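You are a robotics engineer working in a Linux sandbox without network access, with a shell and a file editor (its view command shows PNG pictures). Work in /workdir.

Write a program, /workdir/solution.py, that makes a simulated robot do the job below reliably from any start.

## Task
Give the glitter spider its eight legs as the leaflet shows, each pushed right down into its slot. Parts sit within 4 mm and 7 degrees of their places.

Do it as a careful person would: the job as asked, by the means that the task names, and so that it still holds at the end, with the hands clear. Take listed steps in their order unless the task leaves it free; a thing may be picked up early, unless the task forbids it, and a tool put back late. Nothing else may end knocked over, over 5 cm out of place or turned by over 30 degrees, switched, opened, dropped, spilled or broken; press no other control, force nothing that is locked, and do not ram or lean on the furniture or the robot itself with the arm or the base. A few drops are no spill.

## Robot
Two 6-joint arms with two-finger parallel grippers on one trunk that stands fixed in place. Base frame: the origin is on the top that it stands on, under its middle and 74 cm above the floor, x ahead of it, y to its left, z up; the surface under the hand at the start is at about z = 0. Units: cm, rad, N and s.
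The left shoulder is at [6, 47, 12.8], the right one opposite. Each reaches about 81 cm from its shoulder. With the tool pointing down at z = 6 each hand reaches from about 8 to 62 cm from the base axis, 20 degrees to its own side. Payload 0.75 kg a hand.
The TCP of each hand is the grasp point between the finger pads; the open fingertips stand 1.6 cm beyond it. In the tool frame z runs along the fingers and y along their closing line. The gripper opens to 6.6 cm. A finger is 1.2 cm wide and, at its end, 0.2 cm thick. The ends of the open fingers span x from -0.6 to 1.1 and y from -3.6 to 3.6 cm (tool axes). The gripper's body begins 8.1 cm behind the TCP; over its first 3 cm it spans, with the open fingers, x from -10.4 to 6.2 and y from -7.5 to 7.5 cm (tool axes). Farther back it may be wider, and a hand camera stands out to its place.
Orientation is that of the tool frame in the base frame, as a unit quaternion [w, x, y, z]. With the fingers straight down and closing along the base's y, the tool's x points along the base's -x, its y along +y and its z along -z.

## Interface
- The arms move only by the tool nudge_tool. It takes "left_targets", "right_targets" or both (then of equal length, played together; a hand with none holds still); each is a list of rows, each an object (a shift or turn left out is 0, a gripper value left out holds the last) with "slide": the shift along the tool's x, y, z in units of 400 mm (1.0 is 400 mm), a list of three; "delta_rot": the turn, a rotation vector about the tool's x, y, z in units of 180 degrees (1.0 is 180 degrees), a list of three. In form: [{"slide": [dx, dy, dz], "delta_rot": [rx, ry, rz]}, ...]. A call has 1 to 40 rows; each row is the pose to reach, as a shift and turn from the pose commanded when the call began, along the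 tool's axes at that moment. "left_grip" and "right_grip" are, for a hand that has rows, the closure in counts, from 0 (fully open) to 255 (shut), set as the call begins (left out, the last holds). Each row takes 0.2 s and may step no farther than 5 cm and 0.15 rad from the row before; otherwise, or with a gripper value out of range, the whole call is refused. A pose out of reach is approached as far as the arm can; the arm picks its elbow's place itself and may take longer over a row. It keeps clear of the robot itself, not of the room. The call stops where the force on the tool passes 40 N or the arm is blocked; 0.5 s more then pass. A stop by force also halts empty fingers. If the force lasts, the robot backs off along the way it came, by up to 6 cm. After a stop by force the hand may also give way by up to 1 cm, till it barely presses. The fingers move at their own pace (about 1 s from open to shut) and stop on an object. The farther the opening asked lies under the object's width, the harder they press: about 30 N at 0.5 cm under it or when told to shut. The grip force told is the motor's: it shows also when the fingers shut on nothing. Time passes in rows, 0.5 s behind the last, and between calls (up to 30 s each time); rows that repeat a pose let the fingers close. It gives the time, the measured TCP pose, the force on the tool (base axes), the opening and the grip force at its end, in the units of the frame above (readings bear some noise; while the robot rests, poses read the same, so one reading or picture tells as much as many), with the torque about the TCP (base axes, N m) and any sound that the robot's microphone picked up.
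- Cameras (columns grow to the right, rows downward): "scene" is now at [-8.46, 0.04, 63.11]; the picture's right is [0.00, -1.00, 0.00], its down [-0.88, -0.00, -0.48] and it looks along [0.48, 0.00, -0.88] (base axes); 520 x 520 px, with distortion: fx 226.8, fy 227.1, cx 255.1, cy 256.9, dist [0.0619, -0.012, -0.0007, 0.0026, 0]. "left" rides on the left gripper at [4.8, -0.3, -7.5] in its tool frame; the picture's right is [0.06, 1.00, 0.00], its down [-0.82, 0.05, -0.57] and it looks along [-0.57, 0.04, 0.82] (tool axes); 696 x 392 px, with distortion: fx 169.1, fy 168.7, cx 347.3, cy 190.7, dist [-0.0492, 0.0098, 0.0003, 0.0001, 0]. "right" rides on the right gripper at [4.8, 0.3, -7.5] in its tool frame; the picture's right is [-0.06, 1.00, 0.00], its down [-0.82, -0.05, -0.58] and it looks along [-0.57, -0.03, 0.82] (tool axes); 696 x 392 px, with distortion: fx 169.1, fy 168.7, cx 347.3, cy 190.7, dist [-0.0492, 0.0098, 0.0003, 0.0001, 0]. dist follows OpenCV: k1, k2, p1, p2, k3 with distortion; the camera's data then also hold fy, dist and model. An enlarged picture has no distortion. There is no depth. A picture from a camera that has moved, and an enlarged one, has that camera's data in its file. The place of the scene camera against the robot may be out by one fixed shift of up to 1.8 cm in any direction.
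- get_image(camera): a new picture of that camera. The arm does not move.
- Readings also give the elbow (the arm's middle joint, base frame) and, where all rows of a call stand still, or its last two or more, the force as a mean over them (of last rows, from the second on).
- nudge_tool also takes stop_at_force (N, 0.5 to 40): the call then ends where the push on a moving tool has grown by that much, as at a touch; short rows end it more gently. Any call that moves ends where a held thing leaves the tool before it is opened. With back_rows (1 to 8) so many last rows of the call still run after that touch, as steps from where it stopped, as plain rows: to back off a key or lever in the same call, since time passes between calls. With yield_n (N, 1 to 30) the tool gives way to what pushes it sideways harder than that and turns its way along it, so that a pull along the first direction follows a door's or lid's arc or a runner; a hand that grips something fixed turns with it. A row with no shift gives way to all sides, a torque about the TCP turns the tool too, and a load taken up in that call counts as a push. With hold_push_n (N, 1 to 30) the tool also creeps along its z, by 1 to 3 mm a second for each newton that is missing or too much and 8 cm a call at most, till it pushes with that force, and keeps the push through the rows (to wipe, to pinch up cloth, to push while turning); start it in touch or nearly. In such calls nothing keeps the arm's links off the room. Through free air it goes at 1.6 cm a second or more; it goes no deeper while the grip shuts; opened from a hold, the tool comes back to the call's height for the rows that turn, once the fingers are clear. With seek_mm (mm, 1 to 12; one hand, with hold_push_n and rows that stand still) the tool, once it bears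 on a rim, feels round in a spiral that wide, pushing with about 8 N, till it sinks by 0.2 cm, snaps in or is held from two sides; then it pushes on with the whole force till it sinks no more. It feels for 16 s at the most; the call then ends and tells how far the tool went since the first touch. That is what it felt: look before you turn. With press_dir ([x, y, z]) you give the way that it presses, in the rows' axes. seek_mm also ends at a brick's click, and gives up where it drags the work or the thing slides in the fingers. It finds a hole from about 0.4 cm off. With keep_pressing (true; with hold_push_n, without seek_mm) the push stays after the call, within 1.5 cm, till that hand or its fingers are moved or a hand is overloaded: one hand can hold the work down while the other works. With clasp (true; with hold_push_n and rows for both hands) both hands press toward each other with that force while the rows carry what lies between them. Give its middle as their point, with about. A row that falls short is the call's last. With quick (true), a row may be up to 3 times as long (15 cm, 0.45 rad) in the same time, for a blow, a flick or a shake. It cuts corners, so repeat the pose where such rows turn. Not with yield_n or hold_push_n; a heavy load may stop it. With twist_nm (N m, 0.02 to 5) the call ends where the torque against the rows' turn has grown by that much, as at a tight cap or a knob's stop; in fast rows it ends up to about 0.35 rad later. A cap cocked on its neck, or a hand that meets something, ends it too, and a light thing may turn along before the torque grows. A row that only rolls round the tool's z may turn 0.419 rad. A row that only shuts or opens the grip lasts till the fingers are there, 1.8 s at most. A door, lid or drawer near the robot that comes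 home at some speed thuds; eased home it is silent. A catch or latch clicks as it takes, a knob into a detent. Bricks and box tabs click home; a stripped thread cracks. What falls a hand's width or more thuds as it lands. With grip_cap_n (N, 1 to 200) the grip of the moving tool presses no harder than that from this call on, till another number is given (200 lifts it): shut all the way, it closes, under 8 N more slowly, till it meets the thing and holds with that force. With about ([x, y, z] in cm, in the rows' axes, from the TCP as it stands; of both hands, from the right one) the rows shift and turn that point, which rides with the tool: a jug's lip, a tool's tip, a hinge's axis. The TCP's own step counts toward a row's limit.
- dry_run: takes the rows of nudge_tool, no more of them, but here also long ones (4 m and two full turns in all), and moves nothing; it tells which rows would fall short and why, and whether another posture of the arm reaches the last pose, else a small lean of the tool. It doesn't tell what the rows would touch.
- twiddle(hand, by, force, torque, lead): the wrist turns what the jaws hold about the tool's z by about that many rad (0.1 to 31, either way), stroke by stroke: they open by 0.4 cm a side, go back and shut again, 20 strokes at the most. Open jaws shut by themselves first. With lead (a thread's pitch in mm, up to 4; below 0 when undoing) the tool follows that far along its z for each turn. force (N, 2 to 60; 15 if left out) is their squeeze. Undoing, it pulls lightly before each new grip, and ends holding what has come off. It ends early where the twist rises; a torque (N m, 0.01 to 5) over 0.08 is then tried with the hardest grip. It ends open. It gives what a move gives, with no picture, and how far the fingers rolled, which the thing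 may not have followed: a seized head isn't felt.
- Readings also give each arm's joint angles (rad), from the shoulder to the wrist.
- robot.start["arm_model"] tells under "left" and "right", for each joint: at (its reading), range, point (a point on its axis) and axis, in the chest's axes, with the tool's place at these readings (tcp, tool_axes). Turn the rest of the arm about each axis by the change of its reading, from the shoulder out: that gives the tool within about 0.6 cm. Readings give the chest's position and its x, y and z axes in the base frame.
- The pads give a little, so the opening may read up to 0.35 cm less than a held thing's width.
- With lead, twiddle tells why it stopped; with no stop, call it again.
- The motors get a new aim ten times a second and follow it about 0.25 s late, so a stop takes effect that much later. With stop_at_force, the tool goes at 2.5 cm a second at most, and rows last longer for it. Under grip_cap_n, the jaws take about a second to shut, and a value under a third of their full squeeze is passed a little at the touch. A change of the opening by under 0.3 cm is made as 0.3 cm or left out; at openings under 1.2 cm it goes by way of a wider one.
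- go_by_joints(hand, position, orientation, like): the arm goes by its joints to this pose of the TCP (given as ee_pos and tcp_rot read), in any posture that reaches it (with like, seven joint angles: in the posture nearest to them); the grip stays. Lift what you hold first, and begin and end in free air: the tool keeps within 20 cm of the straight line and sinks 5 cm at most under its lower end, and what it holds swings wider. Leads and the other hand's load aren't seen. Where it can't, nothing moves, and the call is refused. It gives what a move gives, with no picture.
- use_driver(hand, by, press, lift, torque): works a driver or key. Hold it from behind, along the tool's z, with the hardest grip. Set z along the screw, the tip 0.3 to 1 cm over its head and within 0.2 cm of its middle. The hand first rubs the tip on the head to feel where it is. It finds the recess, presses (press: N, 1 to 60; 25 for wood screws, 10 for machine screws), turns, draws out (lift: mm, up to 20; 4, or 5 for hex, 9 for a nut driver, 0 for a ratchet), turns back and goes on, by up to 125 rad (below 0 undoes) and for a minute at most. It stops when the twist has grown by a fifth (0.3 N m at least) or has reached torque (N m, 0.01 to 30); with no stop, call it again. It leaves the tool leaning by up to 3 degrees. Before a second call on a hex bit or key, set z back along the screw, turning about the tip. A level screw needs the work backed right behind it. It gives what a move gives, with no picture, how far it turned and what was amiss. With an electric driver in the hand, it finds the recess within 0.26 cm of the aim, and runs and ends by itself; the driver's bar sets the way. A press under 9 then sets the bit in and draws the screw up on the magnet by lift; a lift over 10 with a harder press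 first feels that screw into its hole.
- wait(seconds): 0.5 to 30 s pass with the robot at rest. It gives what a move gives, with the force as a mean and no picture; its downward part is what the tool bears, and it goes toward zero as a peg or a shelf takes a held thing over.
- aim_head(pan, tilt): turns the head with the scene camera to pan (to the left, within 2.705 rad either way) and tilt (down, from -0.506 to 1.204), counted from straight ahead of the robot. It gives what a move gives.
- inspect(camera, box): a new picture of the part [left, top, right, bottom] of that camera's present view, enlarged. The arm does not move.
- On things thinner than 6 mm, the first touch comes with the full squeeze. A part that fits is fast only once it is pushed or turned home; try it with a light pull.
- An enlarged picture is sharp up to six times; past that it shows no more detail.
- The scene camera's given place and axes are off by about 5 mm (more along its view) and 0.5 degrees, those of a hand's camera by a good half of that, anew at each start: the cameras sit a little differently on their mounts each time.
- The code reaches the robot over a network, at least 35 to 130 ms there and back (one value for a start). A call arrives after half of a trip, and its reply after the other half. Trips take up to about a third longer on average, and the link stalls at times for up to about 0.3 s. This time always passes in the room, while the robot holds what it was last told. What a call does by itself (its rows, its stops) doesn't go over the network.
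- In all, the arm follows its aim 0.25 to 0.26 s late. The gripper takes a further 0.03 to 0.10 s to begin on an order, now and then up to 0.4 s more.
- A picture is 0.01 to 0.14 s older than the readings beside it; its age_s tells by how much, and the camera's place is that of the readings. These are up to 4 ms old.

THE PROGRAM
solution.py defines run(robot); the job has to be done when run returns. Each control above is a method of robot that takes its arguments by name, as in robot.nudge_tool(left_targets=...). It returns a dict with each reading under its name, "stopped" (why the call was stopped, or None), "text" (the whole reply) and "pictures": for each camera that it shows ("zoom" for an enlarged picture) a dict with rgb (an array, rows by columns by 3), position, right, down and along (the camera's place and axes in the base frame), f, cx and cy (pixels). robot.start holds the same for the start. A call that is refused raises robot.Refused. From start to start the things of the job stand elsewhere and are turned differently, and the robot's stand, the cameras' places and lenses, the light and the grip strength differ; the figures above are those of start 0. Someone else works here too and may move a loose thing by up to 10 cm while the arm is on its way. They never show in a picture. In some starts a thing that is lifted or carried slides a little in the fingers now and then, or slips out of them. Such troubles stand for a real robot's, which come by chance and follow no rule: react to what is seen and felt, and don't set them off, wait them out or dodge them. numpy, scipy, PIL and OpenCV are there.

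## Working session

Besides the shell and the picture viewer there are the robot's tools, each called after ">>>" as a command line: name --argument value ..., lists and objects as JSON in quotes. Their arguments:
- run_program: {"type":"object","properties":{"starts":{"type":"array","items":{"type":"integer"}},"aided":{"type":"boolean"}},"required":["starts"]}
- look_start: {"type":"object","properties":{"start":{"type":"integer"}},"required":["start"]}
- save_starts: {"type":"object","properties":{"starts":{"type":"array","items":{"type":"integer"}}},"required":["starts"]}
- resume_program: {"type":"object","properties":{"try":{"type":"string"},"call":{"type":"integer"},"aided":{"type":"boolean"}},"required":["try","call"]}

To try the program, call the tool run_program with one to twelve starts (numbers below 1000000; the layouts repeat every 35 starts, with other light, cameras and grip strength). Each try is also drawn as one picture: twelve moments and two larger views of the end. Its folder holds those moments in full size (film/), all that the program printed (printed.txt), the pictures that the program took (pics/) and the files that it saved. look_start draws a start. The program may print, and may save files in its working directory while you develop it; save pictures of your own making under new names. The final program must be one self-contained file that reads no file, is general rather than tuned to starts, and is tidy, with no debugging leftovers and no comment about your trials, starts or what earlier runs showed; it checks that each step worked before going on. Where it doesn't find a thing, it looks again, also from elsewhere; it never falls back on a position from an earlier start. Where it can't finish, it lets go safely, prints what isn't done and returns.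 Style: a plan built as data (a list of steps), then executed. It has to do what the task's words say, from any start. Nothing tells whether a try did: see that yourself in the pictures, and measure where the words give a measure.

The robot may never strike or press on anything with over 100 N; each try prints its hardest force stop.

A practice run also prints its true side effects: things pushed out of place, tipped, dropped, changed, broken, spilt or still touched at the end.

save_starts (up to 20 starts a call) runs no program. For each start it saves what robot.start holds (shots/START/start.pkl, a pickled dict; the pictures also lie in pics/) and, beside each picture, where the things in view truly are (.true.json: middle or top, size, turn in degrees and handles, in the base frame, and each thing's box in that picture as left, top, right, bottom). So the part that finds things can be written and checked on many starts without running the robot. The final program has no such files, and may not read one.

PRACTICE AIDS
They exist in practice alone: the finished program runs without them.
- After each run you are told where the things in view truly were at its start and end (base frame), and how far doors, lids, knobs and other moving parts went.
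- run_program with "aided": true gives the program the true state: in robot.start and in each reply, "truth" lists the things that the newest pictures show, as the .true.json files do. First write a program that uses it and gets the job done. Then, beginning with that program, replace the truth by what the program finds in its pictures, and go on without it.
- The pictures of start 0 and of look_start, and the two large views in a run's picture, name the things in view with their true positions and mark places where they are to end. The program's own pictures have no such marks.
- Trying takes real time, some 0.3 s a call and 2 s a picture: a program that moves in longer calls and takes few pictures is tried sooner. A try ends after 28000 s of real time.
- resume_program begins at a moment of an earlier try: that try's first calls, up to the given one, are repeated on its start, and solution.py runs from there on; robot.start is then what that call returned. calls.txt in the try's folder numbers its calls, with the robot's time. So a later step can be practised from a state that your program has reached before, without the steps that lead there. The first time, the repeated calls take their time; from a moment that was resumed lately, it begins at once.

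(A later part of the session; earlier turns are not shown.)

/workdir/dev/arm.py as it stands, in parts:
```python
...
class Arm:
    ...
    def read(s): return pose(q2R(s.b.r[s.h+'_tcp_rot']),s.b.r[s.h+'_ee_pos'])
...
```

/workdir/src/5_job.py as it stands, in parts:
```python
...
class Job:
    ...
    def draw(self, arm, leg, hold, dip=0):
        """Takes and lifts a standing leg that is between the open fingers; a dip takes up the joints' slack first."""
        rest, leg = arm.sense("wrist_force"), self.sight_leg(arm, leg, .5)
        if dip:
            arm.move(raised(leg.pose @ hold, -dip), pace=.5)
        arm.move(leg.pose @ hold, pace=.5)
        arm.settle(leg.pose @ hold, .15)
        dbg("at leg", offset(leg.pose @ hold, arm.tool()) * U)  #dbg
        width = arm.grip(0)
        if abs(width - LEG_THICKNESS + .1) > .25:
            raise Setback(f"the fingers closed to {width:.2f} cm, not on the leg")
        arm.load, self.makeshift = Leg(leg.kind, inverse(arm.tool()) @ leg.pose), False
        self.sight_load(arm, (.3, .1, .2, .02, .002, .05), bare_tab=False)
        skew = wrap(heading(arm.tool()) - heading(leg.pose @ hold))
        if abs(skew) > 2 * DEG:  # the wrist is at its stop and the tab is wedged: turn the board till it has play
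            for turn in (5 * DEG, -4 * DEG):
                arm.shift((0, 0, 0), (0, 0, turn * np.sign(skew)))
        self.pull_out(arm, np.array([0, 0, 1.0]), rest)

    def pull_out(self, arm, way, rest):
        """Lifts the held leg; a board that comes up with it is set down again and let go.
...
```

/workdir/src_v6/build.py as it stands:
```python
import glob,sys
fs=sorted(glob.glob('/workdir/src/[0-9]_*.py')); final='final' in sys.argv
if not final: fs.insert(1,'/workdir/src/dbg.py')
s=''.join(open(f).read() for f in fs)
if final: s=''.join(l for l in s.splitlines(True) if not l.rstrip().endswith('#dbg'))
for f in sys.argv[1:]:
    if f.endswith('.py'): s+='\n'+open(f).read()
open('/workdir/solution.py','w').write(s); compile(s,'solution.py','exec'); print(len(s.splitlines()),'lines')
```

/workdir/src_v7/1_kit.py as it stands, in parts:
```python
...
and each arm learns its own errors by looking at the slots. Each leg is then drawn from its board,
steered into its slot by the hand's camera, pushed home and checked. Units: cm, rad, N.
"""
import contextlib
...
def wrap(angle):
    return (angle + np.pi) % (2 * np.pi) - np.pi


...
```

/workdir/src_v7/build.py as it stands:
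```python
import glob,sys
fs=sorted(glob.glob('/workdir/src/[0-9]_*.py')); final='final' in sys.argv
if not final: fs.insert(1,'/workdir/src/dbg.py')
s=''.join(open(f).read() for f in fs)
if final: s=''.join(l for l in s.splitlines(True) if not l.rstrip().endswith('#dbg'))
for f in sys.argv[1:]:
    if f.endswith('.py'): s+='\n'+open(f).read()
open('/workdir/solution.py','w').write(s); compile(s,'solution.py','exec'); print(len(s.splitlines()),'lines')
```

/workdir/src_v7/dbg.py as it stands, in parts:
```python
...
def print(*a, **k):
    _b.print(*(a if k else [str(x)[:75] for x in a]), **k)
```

>>> resume_program --try "019_start9" --call 313 --aided true

```text
start 9: the program ran to its end; ended at 458 s after 7 calls; force stops 0; side effects: spider leg6 is still touched; picture: runs/030_start9/film.png
truly, at the start (base frame, cm): spider body middle [13.2, -2.0, 3.4], turned -14.0 degrees; long spider leg middle [15.2, -25.2, 7.0], turned -95.0 degrees; short spider leg middle [21.3, -24.5, 5.9], turned -95.0 degrees; long spider leg middle [27.2, -26.3, 7.0], turned -95.0 degrees; short spider leg middle [33.3, -25.7, 5.9], turned -95.0 degrees; short spider leg middle [15.7, 22.9, 5.9], turned 113.0 degrees; short spider leg middle [21.3, 25.3, 5.9], turned 113.0 degrees; long spider leg middle [26.3, 28.7, 7.0], turned 113.0 degrees; long spider leg middle [31.8, 31.1, 7.0], turned 113.0 degrees; spider leaflet middle [51.0, -4.6, 13.3], turned -93.0 degrees; spider fittings board middle [24.1, -26.0, 2.1], turned -95.0 degrees; spider parts board middle [23.6, 27.4, 2.1], turned -67.0 degrees
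truly, at the end (base frame, cm): spider body middle [22.1, 1.7, 3.4], turned -6.0 degrees; long spider leg middle [17.2, 6.5, 5.8], turned 124.0 degrees; short spider leg middle [35.4, -10.2, 0.4], turned 170.0 degrees; long spider leg middle [26.8, -26.7, 7.0], turned -94.0 degrees; short spider leg middle [36.0, -22.0, 1.6], turned -82.0 degrees; short spider leg middle [15.4, 23.0, 22.2], turned 120.0 degrees; short spider leg middle [20.7, 26.2, 5.9], turned 118.0 degrees; long spider leg middle [27.9, 5.4, 5.8], turned 44.0 degrees; long spider leg middle [30.7, 33.0, 7.0], turned 118.0 degrees; spider parts board middle [22.8, 28.6, 2.1], turned -62.0 degrees; spider fittings board middle [23.8, -26.4, 2.1], turned -95.0 degrees; spider leaflet middle [51.0, -4.6, 13.3], turned -93.0 degrees
```

```bash
cd /workdir; for r in 029 030; do cat runs/${r}_start9/dbg.txt | cut -c1-150; python3 - <<E
import json
L={l['n']:l for l in map(json.loads,open('/workdir/runs/${r}_start9/log.jsonl'))}
for n in list(L)[:9]:
    print(n,L[n]['r']['left_joint angles'][6],[(t['centre'],t['yaw'],t.get('tilt')) for t in L[n]['truth'] or [] if t['centre'][1]>18 and (t['centre'][0]<19 or 'board' in t['name'])])
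E
done
```

```text
[6]   pull 1 -0.8
[7]   pull 2 -0.9
[8]   pull 3 -0.6
[10] free
1 -3.047 [([15.2, 23.0, 5.9], 119.0, 1), ([23.3, 27.7, 2.1], -67.0, 0)]
2 -3.047 [([15.2, 23.0, 5.9], 119.0, 1), ([23.3, 27.7, 2.1], -67.0, 0)]
3 -3.047 [([15.2, 23.0, 5.9], 119.0, 1), ([23.3, 27.7, 2.1], -67.0, 0)]
4 -3.044 [([15.2, 23.0, 5.9], 119.0, 1), ([23.3, 27.7, 2.1], -67.0, 0)]
5 -3.044 [([15.2, 23.0, 5.9], 119.0, 1), ([23.3, 27.7, 2.1], -67.0, 0)]
6 -3.044 [([15.1, 23.1, 6.8], 119.0, 1), ([23.3, 27.7, 2.1], -67.0, 0)]
7 -3.044 [([15.3, 23.0, 8.0], 119.0, 1), ([23.3, 27.7, 2.1], -67.0, 0)]
8 -3.044 [([15.2, 22.9, 9.0], 119.0, 1), ([23.3, 27.7, 2.1], -67.0, 0)]
9 -3.035 [([15.1, 22.9, 14.9], 120.0, 1), ([23.3, 27.7, 2.1], -67.0, 0)]
[3]   pull 1 -0.5
[4]   pull 2 -0.8
[5]   pull 3 -1.1
[7] free
1 -2.871 [([15.0, 22.8, 5.9], 127.0, 0), ([22.8, 28.4, 2.1], -61.0, 0)]
2 -3.028 [([15.3, 23.1, 5.9], 120.0, 0), ([22.8, 28.4, 2.1], -61.0, 0)]
3 -3.033 [([15.1, 23.5, 6.3], 120.0, 1), ([22.7, 28.6, 2.1], -62.0, 0)]
4 -3.023 [([15.4, 23.2, 7.8], 120.0, 0), ([22.8, 28.6, 2.1], -62.0, 0)]
5 -3.023 [([15.4, 23.1, 8.9], 120.0, 0), ([22.8, 28.6, 2.1], -62.0, 0)]
6 -3.025 [([15.3, 23.2, 14.9], 120.0, 1), ([22.8, 28.6, 2.1], -62.0, 0)]
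7 -3.023 [([15.4, 23.0, 22.2], 120.0, 1), ([22.8, 28.6, 2.1], -62.0, 0)]
```

```bash
cd /workdir; python3 - <<'E'
p='src/5_job.py'; s=open(p).read()
a=s[s.index("        skew = wrap("):s.index("        self.pull_out(arm, np.array")]
open(p,'w').write(s.replace(a,''))
E
cp -r src src_v8; sed -n 1,346p src/2_see.py
```

```text
# --------------------------------------------------------------------------------------- pictures

def ramp(value, low, high):
    return np.clip((value - low) / (high - low), 0, 1)


def shade(rgb, name):
    """How much (0 to 1) balanced colours look "long" or "short" (a leg's), "plain" (neither), "wood" or "dark"."""
    r, g, b = rgb[..., 0], rgb[..., 1], rgb[..., 2]
    red, warm, blue = (r - g) / (r + g + 12), (r - b) / (r + b + 12), (b - g) / (b + g + 12)
    if name == "long":
        return ramp(blue, .08, .17) * ramp(red, .01, .06)
    if name == "short":
        return ramp(red - .28 * warm, .065, .105) * ramp(warm, .12, .22) * ramp(red, .13, .19)
    plain = (1 - shade(rgb, "long")) * (1 - shade(rgb, "short"))
    if name == "wood":
        return plain * ramp(warm, .08, .16)
    return plain * ramp(rgb.mean(-1), 95, 70) if name == "dark" else plain


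def sample(image, pixels):
    pixels = np.float32(pixels)
    return cv2.remap(image, pixels[..., 0], pixels[..., 1], cv2.INTER_LINEAR, borderMode=cv2.BORDER_REPLICATE)


class View:
    """A picture with its camera's lens and pose."""

    def __init__(self, picture, gain=1.0):
        self.rgb = np.float32(picture["rgb"] * np.float32(gain))
        self.size = np.array(self.rgb.shape[1::-1])
        self.focal = np.array([picture["f"], picture.get("fy", picture["f"])])
        self.centre = np.array([picture["cx"], picture["cy"]])
        self.lens = np.zeros(5) if picture.get("dist") is None else np.array(picture["dist"], float)
        u, _, v = np.linalg.svd(np.array([picture["right"], picture["down"], picture["along"]], float).T)
        self.pose = pose(u @ v, picture["position"])
        self.shades = {}

    def pixels(self, points):
        local = place(inverse(self.pose), points)
        depth = np.maximum(local[..., 2], 1e-3)
        x, y = local[..., 0] / depth, local[..., 1] / depth
        k1, k2, p1, p2, k3 = self.lens
        r2 = np.minimum(x * x + y * y, 8)
        swell = 1 + r2 * (k1 + r2 * (k2 + r2 * k3))
        return np.stack([x * swell + 2 * p1 * x * y + p2 * (r2 + 2 * x * x),
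                         y * swell + 2 * p2 * x * y + p1 * (r2 + 2 * y * y)], -1) * self.focal + self.centre

    def holds(self, pixels, margin=0.0):
        return ((pixels >= margin) & (pixels <= self.size - 1 - margin)).all(-1)

    def cells(self, points):
        """The rows and columns of the pixels nearest to these points."""
        return tuple(np.moveaxis(np.int32(np.clip(np.rint(self.pixels(points)), 0, self.size - 1)), -1, 0)[::-1])

    def shade(self, name):
        if name not in self.shades:
            self.shades[name] = np.float32(shade(cv2.GaussianBlur(self.rgb, (0, 0), 0.8), name))
        return self.shades[name]

    def layer(self, name, cells, cell):
        """A shade on a level grid of cells; a "line" is narrow and darker than its surroundings, a "hole" much so."""
        pixels, darkness = self.pixels(cells), {"line": (.92, .75), "hole": (.75, .55)}.get(name)
        if not darkness:
            return sample(self.shade(name), pixels) * self.holds(pixels)
        grey = sample(self.rgb.mean(2), pixels) + 5
        surroundings = cv2.morphologyEx(grey, cv2.MORPH_CLOSE, np.ones((2 * int(.8 / cell) + 1,) * 2))
        return np.float32(ramp(grey / surroundings, *darkness)) * self.layer("plain", cells, cell)

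    def box(self, points, margin=0):
        pixels = self.pixels(points)
        low = np.clip(pixels.min(0) - margin, 0, self.size - 20)
        return [int(value) for value in (*low, *np.clip(pixels.max(0) + margin, low + 20, self.size))]

    def white_balance(self):
        """The gains that turn the table a neutral grey."""
        pixels = self.pixels(grid((8, 42), (-16, 16), 1.0))
        shown = self.holds(pixels)
        colours = sample(self.rgb, pixels)[shown] if shown.sum() > 100 else self.rgb.reshape(-1, 3)
        light = colours.sum(1)
        return 160 / np.median(colours[light >= np.median(light)], 0)


def grid(xs, ys, cell):
    x, y = np.meshgrid(np.arange(xs[0], xs[1], cell), np.arange(ys[0], ys[1], cell), indexing="ij")
    return np.stack([x, y, 0 * x], -1)


# ---------------------------------------------------------------------------------- coarse search

def scan(views, marks, stances, xs, ys, cell, most=1):
    """The best (score, pose) of a thing that may stand in any of the stances anywhere over xs by ys.

    Marks are (points of the thing, shade, weight): each should show that shade, or not, if the weight is negative.
    """
    pad = int(max(np.linalg.norm(points, axis=1).max() for points, _, _ in marks) / cell) + 2
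    cells = grid((xs[0] - pad * cell, xs[1] + pad * cell), (ys[0] - pad * cell, ys[1] + pad * cell), cell)
    rows, columns = cells.shape[0] - 2 * pad, cells.shape[1] - 2 * pad
    layers = {}

    def layer(name, storey):
        if (name, storey) not in layers:
            layers[name, storey] = np.max([view.layer(name, cells + [0, 0, storey * cell], cell) for view in views], 0)
        return layers[name, storey]

    best, which = np.full((rows, columns), -9, np.float32), np.zeros((rows, columns), int)
    for index, stance in enumerate(stances):
        score = np.zeros((rows, columns), np.float32)
        for points, name, weight in marks:
            for i, j, storey in np.rint(place(stance, points) / cell).astype(int):
                score += np.float32(weight / len(points)) * layer(name, storey)[pad + i:, pad + j:][:rows, :columns]
        score = cv2.GaussianBlur(score, (0, 0), 0.8)
        which[score > best] = index
        np.maximum(best, score, out=best)
    found = []
    for _ in range(most):
        i, j = np.unravel_index(best.argmax(), best.shape)
        found.append((float(best[i, j]), level(*cells[pad + i, pad + j]) @ stances[which[i, j]]))
        cv2.circle(best, (int(j), int(i)), int(2 / cell), -9, -1)
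    return found


def leg_marks(kind):
    """The leg's colour along its middle, out to its tips, and not beyond them; another leg may hide a part."""
    spine, foot = upright(along(SPINE[kind], 24)), SPINE[kind][-1]
    tips = np.array([(-.7, .3), (.9, .3), foot, SPINE[kind][2] + (0, .5)])
    beyond = np.array([(-1.7, 0), (-1.4, -.6), foot + (.7, -1.2), foot + (1.3, -.6)])
    return [(spine, kind, 0.7), (upright(tips), kind, 0.3), (upright(beyond), kind, -0.3),
            (spine[::2], "short" if kind == "long" else "long", 0.35)]


def body_marks(fitted):
    """The free slots in the top between the dark head and tail, and the legs that are in."""
    bearings = np.array([slot.bearing for slot in SLOTS if slot not in fitted])
    between = np.array([0, 56, 90, 123, 180, -56, -90, -123]) * DEG
    round_about = np.arange(6) * 60 * DEG
    share = 0.6 / len(SLOTS)
    marks = [(HEAD + ring(1.0, round_about), "dark", 0.2), (TAIL + ring(1.6, round_about, 2.6), "dark", 0.2),
             (np.r_[ring(3.6, between), ring(1.0, round_about)], "hole", -0.7)]
    if len(bearings):
        marks.append((np.r_[ring(SLOT_RING - .4, bearings), ring(SLOT_RING + .4, bearings)], "hole",
                      share * len(bearings)))
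    return marks + [(place(seat(slot), upright(along(SPINE[slot.kind], 10))), slot.kind, share) for slot in fitted]


# ----------------------------------------------------------------------------------- fits to edges

# Points of a model's edges, where the picture has them, the edges' normals there, and which were found.
Edges = namedtuple("Edges", "points pixels normals found")
Fit = namedtuple("Fit", "pose count share")
FLAT = 0.13  # the sine of the angle under which a leg's face loses its colour


def behind_leg(kind, eye, points):
    """Which points a leg hides from the eye, all in the leg's frame."""
    outline, ray = OUTLINE[kind], points - eye
    across = np.where(np.abs(ray[:, 1]) < 1e-9, 1e-9, ray[:, 1])
    faces = (np.array([[-1], [1]]) * (LEG_THICKNESS / 2 - .01) - eye[1]) / across
    enter = np.maximum(faces.min(0), 0)[:, None]
    leave = np.minimum(faces.max(0), 1 - .06 / np.linalg.norm(ray, axis=1))[:, None]
    side, start = np.roll(outline, -1, 0) - outline, outline - eye[[0, 2]]
    cross = ray[:, [0]] * side[:, 1] - ray[:, [2]] * side[:, 0]
    cross = np.where(np.abs(cross) < 1e-12, 1e-12, cross)
    on_ray = (start[:, 0] * side[:, 1] - start[:, 1] * side[:, 0]) / cross
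    on_side = (start[:, 0] * ray[:, [2]] - start[:, 1] * ray[:, [0]]) / cross
    meets = (on_side >= 0) & (on_side < 1)
    pierced = (meets & (on_ray > enter) & (on_ray < leave)).any(1)
    ends_inside = (meets & (on_ray > leave)).sum(1) % 2 == 1
    return (enter < leave)[:, 0] & (pierced | ends_inside)


def in_sight(view, points, legs):
    clear = np.ones(len(points), bool)
    for leg in legs:
        to_leg = inverse(leg.pose)
        clear &= ~behind_leg(leg.kind, place(to_leg, view.pose[:3, 3]), place(to_leg, points))
    return clear


def cross_sections(view, frame, points, tangents, outward, length):
    """The picture's colours on short lines across a model's edges, from inside to outside."""
    pixels = view.pixels(place(frame, points))
    tangent = view.pixels(place(frame, points + .01 * tangents)) - pixels
    tangent /= np.linalg.norm(tangent, axis=1)[:, None] + 1e-12
    normals = np.c_[-tangent[:, 1], tangent[:, 0]]
    normals[((view.pixels(place(frame, points + .01 * outward)) - pixels) * normals).sum(1) < 0] *= -1
    steps = np.arange(-length, length + .01, .25)
    lines = pixels[:, None] + steps[None, :, None] * normals[:, None]
    colours = sum(sample(view.rgb, lines + k * tangent[:, None]) for k in (-1, 0, 1)) / 3
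    return pixels, normals, steps, colours


def peaks(steps, contrast, merit):
    """For each line the place of the best edge, to a fraction of a pixel, with its index and its contrast."""
    index = np.arange(len(merit)), merit.argmax(1)
    near = np.abs(steps - steps[index[1]][:, None]) < 1.5
    weight = np.maximum(contrast - .35 * contrast[index][:, None], 0) * near + 1e-9
    return (weight * steps).sum(1) / weight.sum(1), index, contrast[index]


def body_edges(fitted, held=()):
    """Measures the rims of the free slots and of the top, where no fitted or held leg is in the way."""
    points, tangents = [], []
    slot_corners = np.array([[-1, -1, 0], [1, -1, 0], [1, 1, 0], [-1, 1, 0]]) * [SLOT_LENGTH / 2, SLOT_WIDTH / 2, 0]
    for slot in SLOTS:
        rim = place(seat(slot), slot_corners)
        for a, b, count in zip(rim, np.roll(rim, -1, 0), (10, 6, 10, 6)) if slot not in fitted else ():
            points += [a + part * (b - a) for part in np.linspace(.12, .88, count)]
            tangents += [(b - a) / np.linalg.norm(b - a)] * count
    bearings = np.r_[32:150:3, 212:330:3] * DEG
    on_rim = np.arange(len(points) + len(bearings)) >= len(points)
    points = np.array(points + list(ring(BODY_RADIUS, bearings)))
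    tangents = np.array(tangents + list(ring(1, bearings + np.pi / 2)))
    inward = np.cross([0, 0, 1], tangents)

    def measure(view, frame, reach):
        keep = view.holds(view.pixels(place(frame, points)), reach + 2)
        for aside in (.08, -.12):
            keep &= in_sight(view, place(frame, points + aside * inward), seated_legs(frame, fitted) + moved(frame, held))
        if not keep.any():
            return None
        pixels, normals, steps, colours = cross_sections(view, frame, points[keep], tangents[keep], inward[keep],
                                                         reach + 1)
        grey = colours.mean(2)
        contrast = grey[:, :-4] - grey[:, 4:]
        contrast = np.where(on_rim[keep, None], np.abs(contrast), contrast)
        shift, _, strength = peaks(steps[2:-2], contrast, contrast * np.exp(-.5 * (steps[2:-2] / reach) ** 2))
        return Edges(points[keep], pixels + shift[:, None] * normals, normals, strength > 7)

    return measure


def leg_contour(kind, eye):
    """Points on a leg's edges as seen from the eye: their tangents, outward ways and whether they bound its colour.

    A face that is seen at a flat angle mirrors its surroundings, so there the crease before it is taken instead.
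    """
    outline, half = OUTLINE[kind], LEG_THICKNESS / 2
    sides = np.roll(outline, -1, 0) - outline
    lengths = np.linalg.norm(sides, axis=1)
    normals = np.c_[sides[:, 1], -sides[:, 0]] / lengths[:, None]
    distances = np.linalg.norm(eye - upright(outline + sides / 2), axis=1)
    slants = ((eye[[0, 2]] - outline) * normals).sum(1) / distances
    facing, vague = slants > FLAT, (slants <= FLAT) & (slants * lengths > .15)
    rows = []
    for i, (corner, (dx, dz), (nx, nz)) in enumerate(zip(outline, sides, normals)):
        for y in (-half, half):
            slant = (eye[1] * np.sign(y) - half) / distances[i]
            if (slant > FLAT) != facing[i] and lengths[i] > .3:
                count = max(1, int(lengths[i] / (.125 if i < len(ROOT) else .25)))
                outward = (nx, np.sign(y), nz) if not 0 < slant <= FLAT else (0, np.sign(y), 0)
                for part in ((np.arange(count) + .5) / count * (lengths[i] - .16) + .08) / lengths[i]:
                    rows.append((corner[0] + part * dx, y, corner[1] + part * dz, -nz, 0, nx, *outward,
                                 not .01 < slant <= FLAT))
        bounds = facing[i] != facing[i - 1]
        if (bounds and not vague[i] and not vague[i - 1]) or (facing[i] and normals[i] @ normals[i - 1] < .6):
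            ox, oz = normals[i] + normals[i - 1]
            rows += [(corner[0], y, corner[1], 0, 1, 0, ox, 0, oz, bounds) for y in np.linspace(-.26, .26, 7)]
    rows = np.array(rows, float)
    return rows[:, :3], rows[:, 3:6], rows[:, 6:9], rows[:, 9] > 0


def leg_edges(kind, bare_tab=False, others=(), root_only=False):
    """Measures a leg's edges; those of its wooden tab only if that is out of any slot.

    Others are legs that may hide it, posed in its own frame.
    """

    def measure(view, frame, reach):
        eye = place(inverse(frame), view.pose[:3, 3])
        points, tangents, outward, bounds = leg_contour(kind, eye)
        on_tab = (points[:, 0] < 3) & (points[:, 2] < -.03)
        on_seam = (points[:, 0] < 3) & (np.abs(points[:, 2]) <= .03)
        keep = ~behind_leg(kind, eye, points + .01 * outward) & (bare_tab | ~on_tab)
        keep &= view.holds(view.pixels(place(frame, points)), reach + 3)
        if root_only:
            keep &= np.linalg.norm(points, axis=1) < 2
        keep &= in_sight(view, place(frame, points), moved(frame, others))
        if not keep.any():
            return None
        on_tab, on_seam, bounds = on_tab[keep], on_seam[keep], (bounds | on_tab)[keep]
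        pixels, normals, steps, colours = cross_sections(view, frame, points[keep], tangents[keep], outward[keep],
                                                         reach + 2.5)
        change, steps = colours[:, 12:-8] - colours[:, 8:-12], steps[10:-10]
        contrast = np.linalg.norm(change - change.mean(2, keepdims=True) * on_tab[:, None, None], axis=2)
        tint = np.where(on_tab[:, None], shade(colours, "wood"), shade(colours, kind))
        inner, outer = tint[:, :-20], tint[:, 20:]
        gate = np.select([on_seam[:, None], bounds[:, None]], [np.abs(inner - outer), inner * (1 - outer)], inner)
        shift, index, strength = peaks(steps, contrast, contrast * gate * np.exp(-.7 * (steps / reach) ** 2))
        found = (gate[index] > .4) & (strength > np.where(on_tab, 3, 6)) & (bounds | on_seam | (reach < 5))
        return Edges(points[keep], pixels + shift[:, None] * normals, normals, found)

    return measure


def seat_edges(slot, fitted, held=(), root_only=False):
    """Measures the leg in this slot, among the other fitted ones and a held one (posed in the body frame)."""
    others = seated_legs(np.eye(4), [other for other in fitted if other != slot]) + list(held)
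    return leg_edges(slot.kind, False, moved(inverse(seat(slot)), others), root_only)


def joined(parts):
    """Measures several parts, each a measure and a pose, as one thing."""

    def measure(view, frame, reach):
        seen = [edges._replace(points=place(where, edges.points)) for part, where in parts
                for edges in [part(view, frame @ where, reach)] if edges is not None]
        return Edges(*map(np.concatenate, zip(*seen))) if seen else None

    return measure


def spider_edges(fitted, held=(), root_only=False):
    return joined([(body_edges(fitted, held), np.eye(4))]
                  + [(seat_edges(slot, fitted, held, root_only), seat(slot)) for slot in fitted])


def fit(measure, views, guess, spread, reaches=(16, 10, 6, 4, 2.5, 2.5)):
    """Moves a model from the guess, which may be out by about the spread (a twist), till its edges match."""
    frame, stiffness = guess, np.diag(1 / np.square(spread))
    for reach in reaches:
        seen = [(view, edges) for view in views for edges in [measure(view, frame, reach)] if edges is not None]
        if not seen:
            return Fit(guess, 0, 0.0)
        found = np.concatenate([edges.found for _, edges in seen])

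        def misses(trial):
            return np.concatenate([((edges.pixels - view.pixels(place(trial, edges.points))) * edges.normals).sum(1)
                                   for view, edges in seen])

        for narrowing in (2, 3.5, 5, 6.5):
            miss = misses(frame)
            slopes = np.stack([(miss - misses(frame @ from_twist(axis * 1e-4))) / 1e-4 for axis in np.eye(6)], 1)
            weight = found / (1 + (miss * narrowing / reach) ** 2) / (.24 * reach) ** 2
            frame = frame @ from_twist(np.linalg.solve(slopes.T @ (slopes * weight[:, None]) + stiffness,
                                                       slopes.T @ (weight * miss) - stiffness @ offset(guess, frame)))
    matched = found & (np.abs(misses(frame)) < 0.9)
    return Fit(frame, int(matched.sum()), float(matched.mean()))


def best_fit(measure, views, guesses, *arguments, lead=1.0):
    """The fit with the most matching edges; the others have to beat the first guess's by the lead."""
    first, *others = [fit(measure, views, guess, *arguments) for guess in guesses]
    return max([first] + [other for other in others if other.count > lead * first.count], key=lambda match: match.count)
```

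```bash
cd /workdir; sed -n 347,492p src/2_see.py; cat src/3_room.py src/3_stray.py
```

```text
# ----------------------------------------------------------------------------------------- finders

# All that a fallen leg is told from and taken from among; stands are all legs as they stood in the boards.
Known = namedtuple("Known", "body legs stands leaflet")


def best_view(views, point):
    return min(views, key=lambda view: np.abs(view.pixels(point) / view.size - .5).max())


def find_legs(views, xs, ys, known):
    """The legs that stand in a board, the clearest first, but for the known ones."""
    stances = [level(z=BOARD_TOP, yaw=yaw) for yaw in np.arange(0, 360, 3) * DEG]
    candidates = []
    for kind in OUTLINE:
        for score, guess in scan(views, leg_marks(kind), stances, xs, ys, .25, most=14):
            view = best_view(views, place(guess, (4, 0, 3)))
            if score > .6:
                match = fit(leg_edges(kind), [view], guess, (1, 1, .2, .01, .01, .2), (8, 5, 3, 2.5))
                candidates.append((match, kind, view))
    legs = []
    for match, kind, view in sorted(candidates, key=lambda candidate: -candidate[0].share):
        spine = place(match.pose, upright(along(SPINE[kind], 20)))
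        eye = view.pose[:3, 3]
        unclaimed = in_sight(view, eye + 2 * (spine - eye), [leg for leg in known + legs if leg.kind == kind])
        if match.share > .45 and match.count > 40 and unclaimed.mean() > .55:
            legs.append(Leg(kind, match.pose))
    return legs


def find_body(views, xs, ys, fitted, heights=(BODY_TOP,), yaws=np.arange(0, 360, 5) * DEG, cell=.25):
    stances = [level(z=z, yaw=yaw) for z in heights for yaw in yaws]
    return scan(views, body_marks(fitted), stances, xs, ys, cell)[0]


def find_leaflet(views):
    """The middle of the leaflet's foot: a long line with the bare table before it."""
    foot = along(np.array([(0, -LEAFLET_WIDTH / 2, 0), (0, LEAFLET_WIDTH / 2, 0)]), 43)
    marks = [(foot, "line", 1), (np.concatenate([foot - (x, 0, 0) for x in (1, 2, 3)]), "line", -2),
             (foot[[0, 1, -2, -1]] * 1.15, "line", -.3)]
    return scan(views, marks, [level(yaw=yaw) for yaw in np.arange(-10, 11) * DEG], (36, 60), (-18, 18), .2)[0][1]


def around(frame, doubt):
    """The ranges of x and of y within the doubt of a pose."""
    return [(middle - doubt, middle + doubt) for middle in frame[:2, 3]]


def moved(frame, legs):
    return [Leg(leg.kind, frame @ leg.pose) for leg in legs]


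def seated_legs(body, slots):
    return [Leg(slot.kind, body @ seat(slot)) for slot in slots]


def distance_between(leg, other):
    """How far two legs' middle lines are apart where they are farthest."""
    return np.linalg.norm(place(leg.pose, upright(SPINE[leg.kind])) - place(other.pose, upright(SPINE[other.kind])),
                          axis=1).max()


def coincide(leg, other):
    """Whether two legs of a kind take up the same room, the same way round or not."""
    first, second = (place(each.pose, upright(along(SPINE[each.kind], 20))) for each in (leg, other))
    return leg.kind == other.kind and np.linalg.norm(first[:, None] - second, axis=2).min(1).mean() < 1.5


def unexplained(view, kind, known):
    """Where a view has this kind's colour apart from the known things, and where these, shadow or glare may hide it."""
    covered = np.zeros(view.size[::-1], np.uint8)
    balls = [(point, 1.0) for leg in known.legs for point in place(leg.pose, upright(along(SPINE[leg.kind], 40)))]
    balls += [(place(known.body, TAIL), TAIL_RADIUS + .3)] * (kind == "short")
    for middle, radius in balls:
        rim = view.pixels(middle + ring(radius, np.arange(12) * 30 * DEG) @ view.pose[:3, :3].T)
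        if view.holds(rim).any():
            cv2.fillConvexPoly(covered, np.int32(rim), 1)
    coloured, light = view.shade(kind) > .5, view.rgb.max(2)
    other = view.shade("short" if kind == "long" else "long") > .5
    return coloured & (covered == 0) & (light > 55), coloured | other | (light <= 55) | (light > 235)


def stray_spots(views, kind, known):
    """Up to three places with unexplained colour, the most first; the leaflet's drawings don't count."""
    cells, amount = grid((-12, 62), (-64, 64), .25) + (0, 0, 2.5), 0
    behind, aside, _ = np.moveaxis(place(inverse(known.leaflet), cells), -1, 0)
    for view in views:
        loose = unexplained(view, kind, known)[0][view.cells(cells)] & view.holds(view.pixels(cells))
        loose &= (behind < -1) | (np.abs(aside) > LEAFLET_WIDTH / 2 + 1.5 * behind)
        amount = np.maximum(amount, cv2.GaussianBlur(np.float32(loose), (0, 0), 14))
    tops = (amount > .012) & (amount == cv2.dilate(amount, np.ones((61, 61))))
    dbg("spots", cells[tops][np.argsort(-amount[tops])[:3], :2].ravel(), np.sort(amount[tops])[::-1][:3] * 100)  #dbg
    return cells[tops][np.argsort(-amount[tops])[:3]]


def stray_guesses(views, kind, known, spot):
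    """A few legs near the spot whose middle lines lie on the unexplained colour in all views, and cover it.

    Random poses on that colour climb toward it, while the worst are dropped and the steps get finer.
    """
    random, middle = np.random.default_rng(0), upright(SPINE[kind]).mean(0)
    spine = upright(along(SPINE[kind], 20)) - middle
    cells = random.uniform((*spot[:2] - 13, 0), (*spot[:2] + 13, 13), (200000, 3))
    masks = [unexplained(view, kind, known) for view in views]
    hits = [loose[view.cells(cells)] & view.holds(view.pixels(cells)) for view, (loose, _) in zip(views, masks)]
    likely = np.sum(hits, 0) >= 2
    if not likely.any():
        return []
    clues = [(view, cv2.distanceTransform(np.uint8(~loose), cv2.DIST_L2, 3), hidden,
              view.pixels(random.choice(cells[likely & hit], 12)))
             for view, (loose, hidden), hit in zip(views, masks, hits) if (likely & hit).any()]

    def merit(turns, places, slack):
        points, total = spine @ turns.transpose(0, 2, 1) + places[:, None], 0
        for view, gaps, hidden, marks in clues:
            pixels, index = view.pixels(points), view.cells(points)
            scale = np.linalg.norm(places - view.pose[:3, 3], axis=1)[:, None] / view.focal[0]
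            on_colour = np.where(view.holds(pixels), np.maximum(1 - gaps[index] * scale / slack, .4 * hidden[index]), .4)
            apart = np.abs((pixels @ (1, 1j))[..., None] - marks @ (1, 1j)).min(1) * scale
            total += .65 * on_colour.mean(1) + .35 * ramp(apart, slack + 1, .3).mean(1)
        return total / len(clues) - np.maximum(-points[..., 2].min(1), 0)

    turns = Rotation.random(5000, random).as_matrix()
    places = random.choice(cells[likely], len(turns))
    places -= (turns @ random.choice(spine, len(turns))[..., None])[..., 0]
    for slack, rounds, kept in ((3, 6, 1500), (2, 16, 500), (1, 30, 200), (.5, 50, 200)):
        scores = merit(turns, places, slack)
        for _ in range(rounds):
            size = slack * random.uniform(.05, .5, (len(turns), 1))
            new_turns = Rotation.from_rotvec(random.normal(size=places.shape) * size / 4).as_matrix() @ turns
            new_places = places + random.normal(size=places.shape) * size
            new_scores = merit(new_turns, new_places, slack)
            won = new_scores >= scores
            turns[won], places[won], scores[won] = new_turns[won], new_places[won], new_scores[won]
        best = np.argsort(-scores)[:kept]
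        turns, places, scores = turns[best], places[best], scores[best]
    guesses = []
    for turn, at in zip(turns[scores > .5], places[scores > .5]):
        guess = Leg(kind, pose(turn, at) @ level(*-middle))
        if all(distance_between(guess, other) > 2 for other in guesses):
            guesses.append(guess)
    dbg("guesses", len(guesses), scores[0])  #dbg
    return [guess for guess in guesses if not any(coincide(guess, leg) for leg in known.legs)][:6]


def fit_stray(views, leg, known, doubt, reaches, shifts=()):
# ----------------------------------------------------------------------------------- room to work

SIDES = {"left": 1, "right": -1}
EASY_REACH, EASY_ROLL = 55.5, 172 * DEG
MAST_FOOT = 6.0
MAST_CLEARANCE = 19.0  # of the body's middle, so that a hand over any slot stays off the camera's mast


def shoulder(side):
    return np.array([6.0, 47.0 * SIDES[side]])


def bearing_from(side, xy):
    away = xy - shoulder(side)
    return np.arctan2(away[..., 1], away[..., 0])


def arm_margin(side, xy, yaw):
    """How far (about cm) a hand that points down at this place and yaw is from the ends of its reach and its roll."""
    roll = np.abs(wrap(yaw - bearing_from(side, xy)))
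    return np.minimum(EASY_REACH - np.linalg.norm(xy - shoulder(side), axis=-1), (EASY_ROLL - roll) / (4 * DEG))


def nearer_side(frame):
    return "left" if frame[1, 3] > 0 else "right"


def carried(spots, point):
    """Where a point of the body lies, for each spot (x, y, yaw) of the body."""
    c, s = np.cos(spots[:, 2]), np.sin(spots[:, 2])
    return spots[:, :2] + np.c_[c * point[0] - s * point[1], s * point[0] + c * point[1]]


def spot_of(frame):
    return np.array([frame[0, 3], frame[1, 3], heading(frame)])


def discs(slots):
    """The spider with legs in these slots as (middle, radius) of balls in the body frame."""
    balls = [(HEAD, HEAD_RADIUS), (TAIL, TAIL_RADIUS), (np.array([0, 0, -1.0]), BODY_RADIUS)]
    return balls + [(point, 0.5) for slot in slots for point in place(seat(slot), upright(along(SPINE[slot.kind], 12)))]


class Table:
    """How far each place on the table is from anything but the spider."""

    XS, YS, CELL = (-4, 60), (-44, 44), 0.25

    def __init__(self, views, body, fitted):
        cells = grid(self.XS, self.YS, self.CELL)
        taken = np.zeros(cells.shape[:2], bool)
        for view in views:
            pixels = view.pixels(cells)
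            colour = cv2.GaussianBlur(sample(cv2.GaussianBlur(view.rgb, (0, 0), 1), pixels), (0, 0), 0.8)
            grey = colour.mean(2)
            lines = grey < .88 * cv2.morphologyEx(grey, cv2.MORPH_CLOSE, np.ones((7, 7)))
            taken |= view.holds(pixels, 8) & (lines | (grey < 50) | (np.ptp(colour, axis=2) > .25 * grey + 8))
        eye = views[0].pose[:3, 3]
        rays = (cells - eye) / np.linalg.norm(cells - eye, axis=2, keepdims=True)
        for middle, radius in discs(fitted):
            middle = place(body, middle)
            taken &= np.linalg.norm(np.cross(rays, middle - eye), axis=2) > radius + 1.2
            taken &= np.linalg.norm(cells[..., :2] - middle[:2], axis=2) > radius + 1.0
        _, labels, stats, _ = cv2.connectedComponentsWithStats(np.uint8(taken))
        taken &= stats[labels, cv2.CC_STAT_AREA] > 30
        taken |= np.linalg.norm(cells, axis=2) < MAST_FOOT
        self.gaps = cv2.distanceTransform(np.uint8(~taken), cv2.DIST_L2, 5) * self.CELL

    def gap(self, xy):
        index = np.rint((xy - (self.XS[0], self.YS[0])) / self.CELL).astype(int)
        index = np.clip(index, 0, np.array(self.gaps.shape) - 1)
        return self.gaps[index[..., 0], index[..., 1]]

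    def clearance(self, spots, slots):
        return np.min([self.gap(carried(spots, middle)) - radius for middle, radius in discs(slots)], 0)


class Planner:
    """Chooses the body's place and the arm for each slot; the holder's side has the next slot's leg in hand."""

    def __init__(self, table, fitted, legs, holder):
        self.table, self.fitted, self.legs, self.holder = table, fitted, legs, holder
        self.empty = [slot for slot in SLOTS if slot not in fitted]

    def share_out(self, spots, kind):
        """For each spot, the best way to share the empty slots of a kind between the arms: margins and sides."""
        slots = [slot for slot in self.empty if slot.kind == kind]
        supply = [nearer_side(leg.pose) for leg in self.legs if leg.kind == kind]
        ways = [way for way in itertools.product(SIDES, repeat=len(slots))
                if slots[0] != self.empty[0] or self.holder in (None, way[0])]
        lacks = [sum(max(0, way.count(side) - supply.count(side)) for side in SIDES) for way in ways]
        ways = [way for way, lack in zip(ways, lacks) if lack == min(lacks)]
        margin = {(side, slot): arm_margin(side, carried(spots, (seat(slot) @ thigh_hold(slot))[:2, 3]),
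                                           spots[:, 2] + slot.bearing) for side in SIDES for slot in slots}
        margins = np.array([[margin[side, slot] for side, slot in zip(way, slots)] for way in ways])
        worth = margins.min(1) + 0.01 * margins.mean(1)
        return worth.max(0), [ways[index] for index in worth.argmax(0)]

    def next_side(self, here):
        return self.share_out(here[None], self.empty[0].kind)[1][0][0]

    def ease(self, spots):
        """The least margin, of room and of reach, that the rest of the job has with the body at each spot."""
        margins = [self.table.clearance(spots, SLOTS), np.linalg.norm(spots[:, :2], axis=1) - MAST_CLEARANCE]
        return np.min(margins + [self.share_out(spots, kind)[0] for kind in {slot.kind for slot in self.empty}], 0)

    def better_spots(self, here):
        """Spots with more ease to which the body can slide straight, the best first."""
        spots = np.array(list(itertools.product(np.arange(16, 36, .5), np.arange(-14, 14.1, .5),
                                                here[2] + np.arange(-60, 61, 7.5) * DEG)))
        gain = np.minimum(self.ease(spots), 3.5) - self.ease(here[None])
        worth = gain - .03 * np.linalg.norm(spots[:, :2] - here[:2], axis=1) - .01 * np.abs(spots[:, 2] - here[2]) / DEG
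        least = min(self.table.clearance(here[None], self.fitted)[0] - .3, 1.0)
        for index in np.argsort(-worth)[:3000]:
            way = np.linspace(here, spots[index], 30)
            if gain[index] > 0.7 and self.table.clearance(way, self.fitted).min() >= least:
                yield spots[index]

    def free_stance(self, side, body, near):
        """A level pose on the free table where this arm can stand a leg, if possible near the given pose."""
        spots = np.array(list(itertools.product(np.arange(6, 36.), np.arange(-38, 38.1), np.arange(0, 360, 15) * DEG)))
        margins = [np.linalg.norm(carried(spots, (x, 0)), axis=1) - 17 for x in (-3, 11)]
        for x, room in ((-3, 4), (1.5, 4.5), (6, 3), (11, 2.5)):
            xy = carried(spots, (x, 0))
            margins += [self.table.gap(xy) - room, xy[:, 0] - 3, 38 - xy[:, 0]]
            margins += [np.linalg.norm(xy - place(body, middle)[:2], axis=1) - radius - room
                        for middle, radius in discs(self.fitted)]
            if x > 0:
                margins += [arm_margin(side, xy, spots[:, 2]) - 4, np.linalg.norm(xy - shoulder(side), axis=1) - 22]
        effort = np.linalg.norm(spots[:, :2] - near[:2, 3], axis=1) + 5 * np.abs(wrap(spots[:, 2] - heading(near)))
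        x, y, yaw = spots[np.argmax(np.minimum(np.min(margins, 0), 1.5) - .02 * effort)]
        dbg("stance", x, y, yaw / DEG, np.min(margins, 0).max())  #dbg
        return level(x, y, 0, yaw)


# ----------------------------------------------------------------------- holds on a leg that fell

SLACK = 1.3  # how much wider than the leg the fingers come up to it
FINGERTIP = level(z=1.5)

# The tool in a leg's frame, the leg's width there, and how much less sure it is than a square hold.
Hold = namedtuple("Hold", "pose width risk")
Box = namedtuple("Box", "pose half")


def hand_boxes(frame):
    """A hand, from the fingertips to the wrist."""
    depths = [0, .5, 1.2, 2.2, 3.5, 5, 7, 9.7]
    fingers = [Box(frame @ level(.05 + .09 * far, 0, 1.6 - (near + far) / 2),
                   (.55 + .36 * far, (1 + SLACK) / 2 + min(.15 + .44 * far, 2.85), (far - near) / 2))
               for near, far in zip(depths, depths[1:])]
    return fingers + [Box(frame @ level(-2.1, 0, -13.1), (8.3, 7.5, 5))]


def skin(box):
    steps = [np.linspace(-1, 1, 2 + int(half * 1.3)) for half in box.half]
    points = np.array(list(itertools.product(*steps)))
    return place(box.pose, points[np.abs(points).max(1) == 1] * box.half)


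HAND_SKIN = np.concatenate([skin(box) for box in hand_boxes(np.eye(4))])


def hand_gaps(frames, boxes, balls=(), give=0.0, doubt=0.0):
    """The least gap that a hand has in each pose, less a margin that grows toward the wrist.

    The hand may rest on things by the give, and they may lie aside by the doubt.
    """
    points = np.array([place(frame, HAND_SKIN) for frame in frames]) + (0, 0, give)
    gaps = np.full(points.shape[:2], np.inf)
    for box in boxes:
        gaps = np.minimum(gaps, (np.abs(place(inverse(box.pose), points)) - box.half - (doubt, doubt, 0)).max(2))
    for middle, radius in balls:
        gaps = np.minimum(gaps, np.linalg.norm(points - middle, axis=2) - radius - doubt)
    return (gaps - .04 * np.minimum(1.6 - HAND_SKIN[:, 2], 10)).min(1)


def obstacles(known):
    """Boxes and balls round the table, the boards under the legs' stands, the leaflet, the robot and the spider."""
    body, legs, stands, leaflet = known
    boxes = [Box(level(z=-50), (200, 200, 50)), Box(body @ level(z=-BODY_TOP / 2), (4.3, 4.3, BODY_TOP / 2)),
             Box(leaflet @ pitched(LEAFLET_LEAN) @ level(3, 0, 15), (3, LEAFLET_WIDTH / 2, 15)),
             Box(level(-3), (3 + MAST_FOOT, MAST_FOOT, 60))]
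    boxes += [Box(level(*shoulder(side)), (7, 7, 20)) for side in SIDES]
    for stand in stands:
        boxes += [Box(stand.pose @ level(z=-2), (2, 3, 2)), Box(stand.pose @ level(5.25, 0, -3.6), (8.45, 3.45, .6))]
    balls = [(place(body, middle), radius) for middle, radius in discs([])[:2]]
    return boxes, balls + [(point, .6) for leg in legs for point in place(leg.pose, upright(along(SPINE[leg.kind], 20)))]


def face_holds(kind):
    return [Hold(level(*point) @ pitched(angle) @ hand(0, 0, 1.1, flip), LEG_THICKNESS, .1)
            for point in upright(along(SPINE[kind], 10))[1:-1]
            for angle in np.arange(0, 360, 20) * DEG for flip in (0, np.pi)]


def edge_holds(kind, places, leans=(0,), tips=(0,)):
    """Holds across the limbs, counted from the collar, from either face; the tool may lean along and tip over them."""
    holds = []
    for at, face, flip, lean, tip in itertools.product(places, (1, -1), (0, np.pi), leans, tips):
        start, end = SPINE[kind][int(at):][:2]
        x, z = start + at % 1 * (end - start)
        width = 2 * cv2.pointPolygonTest(np.float32(OUTLINE[kind]), (x, z), True)
        frame = level(x, 0, z) @ pitched(-np.arctan2(*(end - start)[::-1])) @ from_twist((0, 0, 0, face * np.pi / 2, 0, 0))
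        frame = frame @ level(z=.55 * abs(np.sin(lean)) - .5) @ pitched(lean) @ from_twist((0, 0, 0, tip, 0, 0))
        holds.append(Hold(frame @ hand(0, 0, 1.6, flip), width, abs(lean) / 2 + 2 * abs(tip)))
    return holds


def aims(slot):
    """The holds that a leg is handed on to: first the thigh hold, then those on the shin, which lead to it."""
    return [Hold(thigh_hold(slot), LEG_THICKNESS, 0)] + edge_holds(slot.kind, (3.3, 3.6))


def handover_margins(hold, others):
    """Above zero for each other pose at which a hand is clear of one at this hold, and about square to it."""
    return np.minimum(hand_gaps(others, hand_boxes(hold.pose)), 1.8 - 4 * np.abs(others[:, :3, 2] @ hold.pose[:3, 2]))


def ranked_holds(slot, leg, known, tried):
    """The holds on a fallen leg that have room: the sooner and surer they lead to the thigh hold, the earlier."""
    thigh, *shin = aims(slot)
    holds = [thigh] + face_holds(leg.kind) + edge_holds(leg.kind, (.6, 1.5, 2.35, 2.65, 3.25, 3.5, 3.75),
                                                        np.arange(-2, 3) * 18 * DEG, (-.3, 0, .3))
    holds = [hold for hold in holds if (leg.pose @ hold.pose)[2, 2] < -np.cos(48 * DEG)]
    poses = np.array([hold.pose for hold in holds])
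    frames = leg.pose @ poses
    gaps, spare = (hand_gaps(frames, *obstacles(known), give=.45, doubt=doubt) for doubt in (0, .8))
    handovers = np.select([[hold is thigh for hold in holds], handover_margins(thigh, poses) > .3,
                           np.max([handover_margins(hold, poses) for hold in shin], 0) > .3], [0, 1, 2], 2.5)
    costs = .6 * handovers + [hold.risk for hold in holds] + np.arccos(-frames[:, 2, 2]) / 2
    costs += sum(np.linalg.norm(frames[:, :3, 3] - frame[:3, 3], axis=1) < 2 for frame in tried)
    costs -= 3 * np.minimum(gaps, .3) + 1.5 * np.clip(spare, -.4, .3)
    dbg("holds", [f"n{handovers[i]} g{gaps[i]:.1f} s{spare[i]:.1f} r{holds[i].risk:.1f}" for i in np.argsort(costs)[:2]])  #dbg
    return [holds[index] for index in np.argsort(costs) if gaps[index] > -.8]


def meetings(given, taken, sign):
    """Poses of a leg in the air at which two hands lean toward each other, the giving one from this side."""
    z, y = -given[:3, 2] - taken[:3, 2], sign * (taken[:3, 2] - given[:3, 2])
    axes = np.array([axis / np.linalg.norm(axis) for axis in (np.cross(y, z), y, z)])
    centred = pose(axes) @ level(*-(given[:3, 3] + taken[:3, 3]) / 2)
    return [level(24, 0, 25, yaw * DEG) @ pitched(-pitch * DEG) @ centred for yaw in (0, 20, -20) for pitch in (15, 0, 25)]
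```

```bash
cd /workdir; python3 - <<'E'
p='src/1_kit.py'; s=open(p).read()
a='''steered into its slot by the hand's camera, pushed home and checked. Units: cm, rad, N.
'''
b='''steered into its slot by the hand's camera, pushed home and checked. A leg that has swung in the
fingers is stood on the table and gripped anew; one that has fallen is looked for, picked up and
passed between the hands till it is held right. Units: cm, rad, N.
'''
assert a in s; open(p,'w').write(s.replace(a,b))
E
python3 src/build.py final; awk 'length>120{print FILENAME":"FNR": "length": "$0}' solution.py; grep -n -i -E "dbg|_D\b|truth|open\(|start [0-9]|trial" solution.py; python3 - <<'E'
import ast,re
src=open('/workdir/solution.py').read(); t=ast.parse(src)
names=[]
for n in ast.walk(t):
    if isinstance(n,(ast.FunctionDef,ast.ClassDef)): names.append(n.name)
for n in t.body:
    if isinstance(n,ast.Assign):
        names+=[x.id for tg in n.targets for x in ast.walk(tg) if isinstance(x,ast.Name)]
    if isinstance(n,(ast.Import,ast.ImportFrom)): names+=[(a.asname or a.name) for a in n.names]
print([n for n in names if len(re.findall(r'\b'+n+r'\b',src))<2])
for f in ast.walk(t):
    if isinstance(f,ast.FunctionDef):
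        st={x.id for x in ast.walk(f) if isinstance(x,ast.Name) and isinstance(x.ctx,ast.Store)}|{a.arg for a in f.args.args}
        ld={x.id for x in ast.walk(f) if isinstance(x,ast.Name) and isinstance(x.ctx,ast.Load)}
        if st-ld-{'_','self'}: print(f.name,st-ld-{'_','self'})
E
```

```text
1702 lines
solution.py:364: 122:             keep &= in_sight(view, place(frame, points + aside * inward), seated_legs(frame, fitted) + moved(frame, held))
solution.py:608: 121:             on_colour = np.where(view.holds(pixels), np.maximum(1 - gaps[index] * scale / slack, .4 * hidden[index]), .4)
solution.py:842: 121:     return boxes, balls + [(point, .6) for leg in legs for point in place(leg.pose, upright(along(SPINE[leg.kind], 20)))]
solution.py:858: 123:         frame = level(x, 0, z) @ pitched(-np.arctan2(*(end - start)[::-1])) @ from_twist((0, 0, 0, face * np.pi / 2, 0, 0))
solution.py:896: 123:     return [level(24, 0, 25, yaw * DEG) @ pitched(-pitch * DEG) @ centred for yaw in (0, 20, -20) for pitch in (15, 0, 25)]
472:        def misses(trial):
473:            return np.concatenate([((edges.pixels - view.pixels(place(trial, edges.points))) * edges.normals).sum(1)
[]
```

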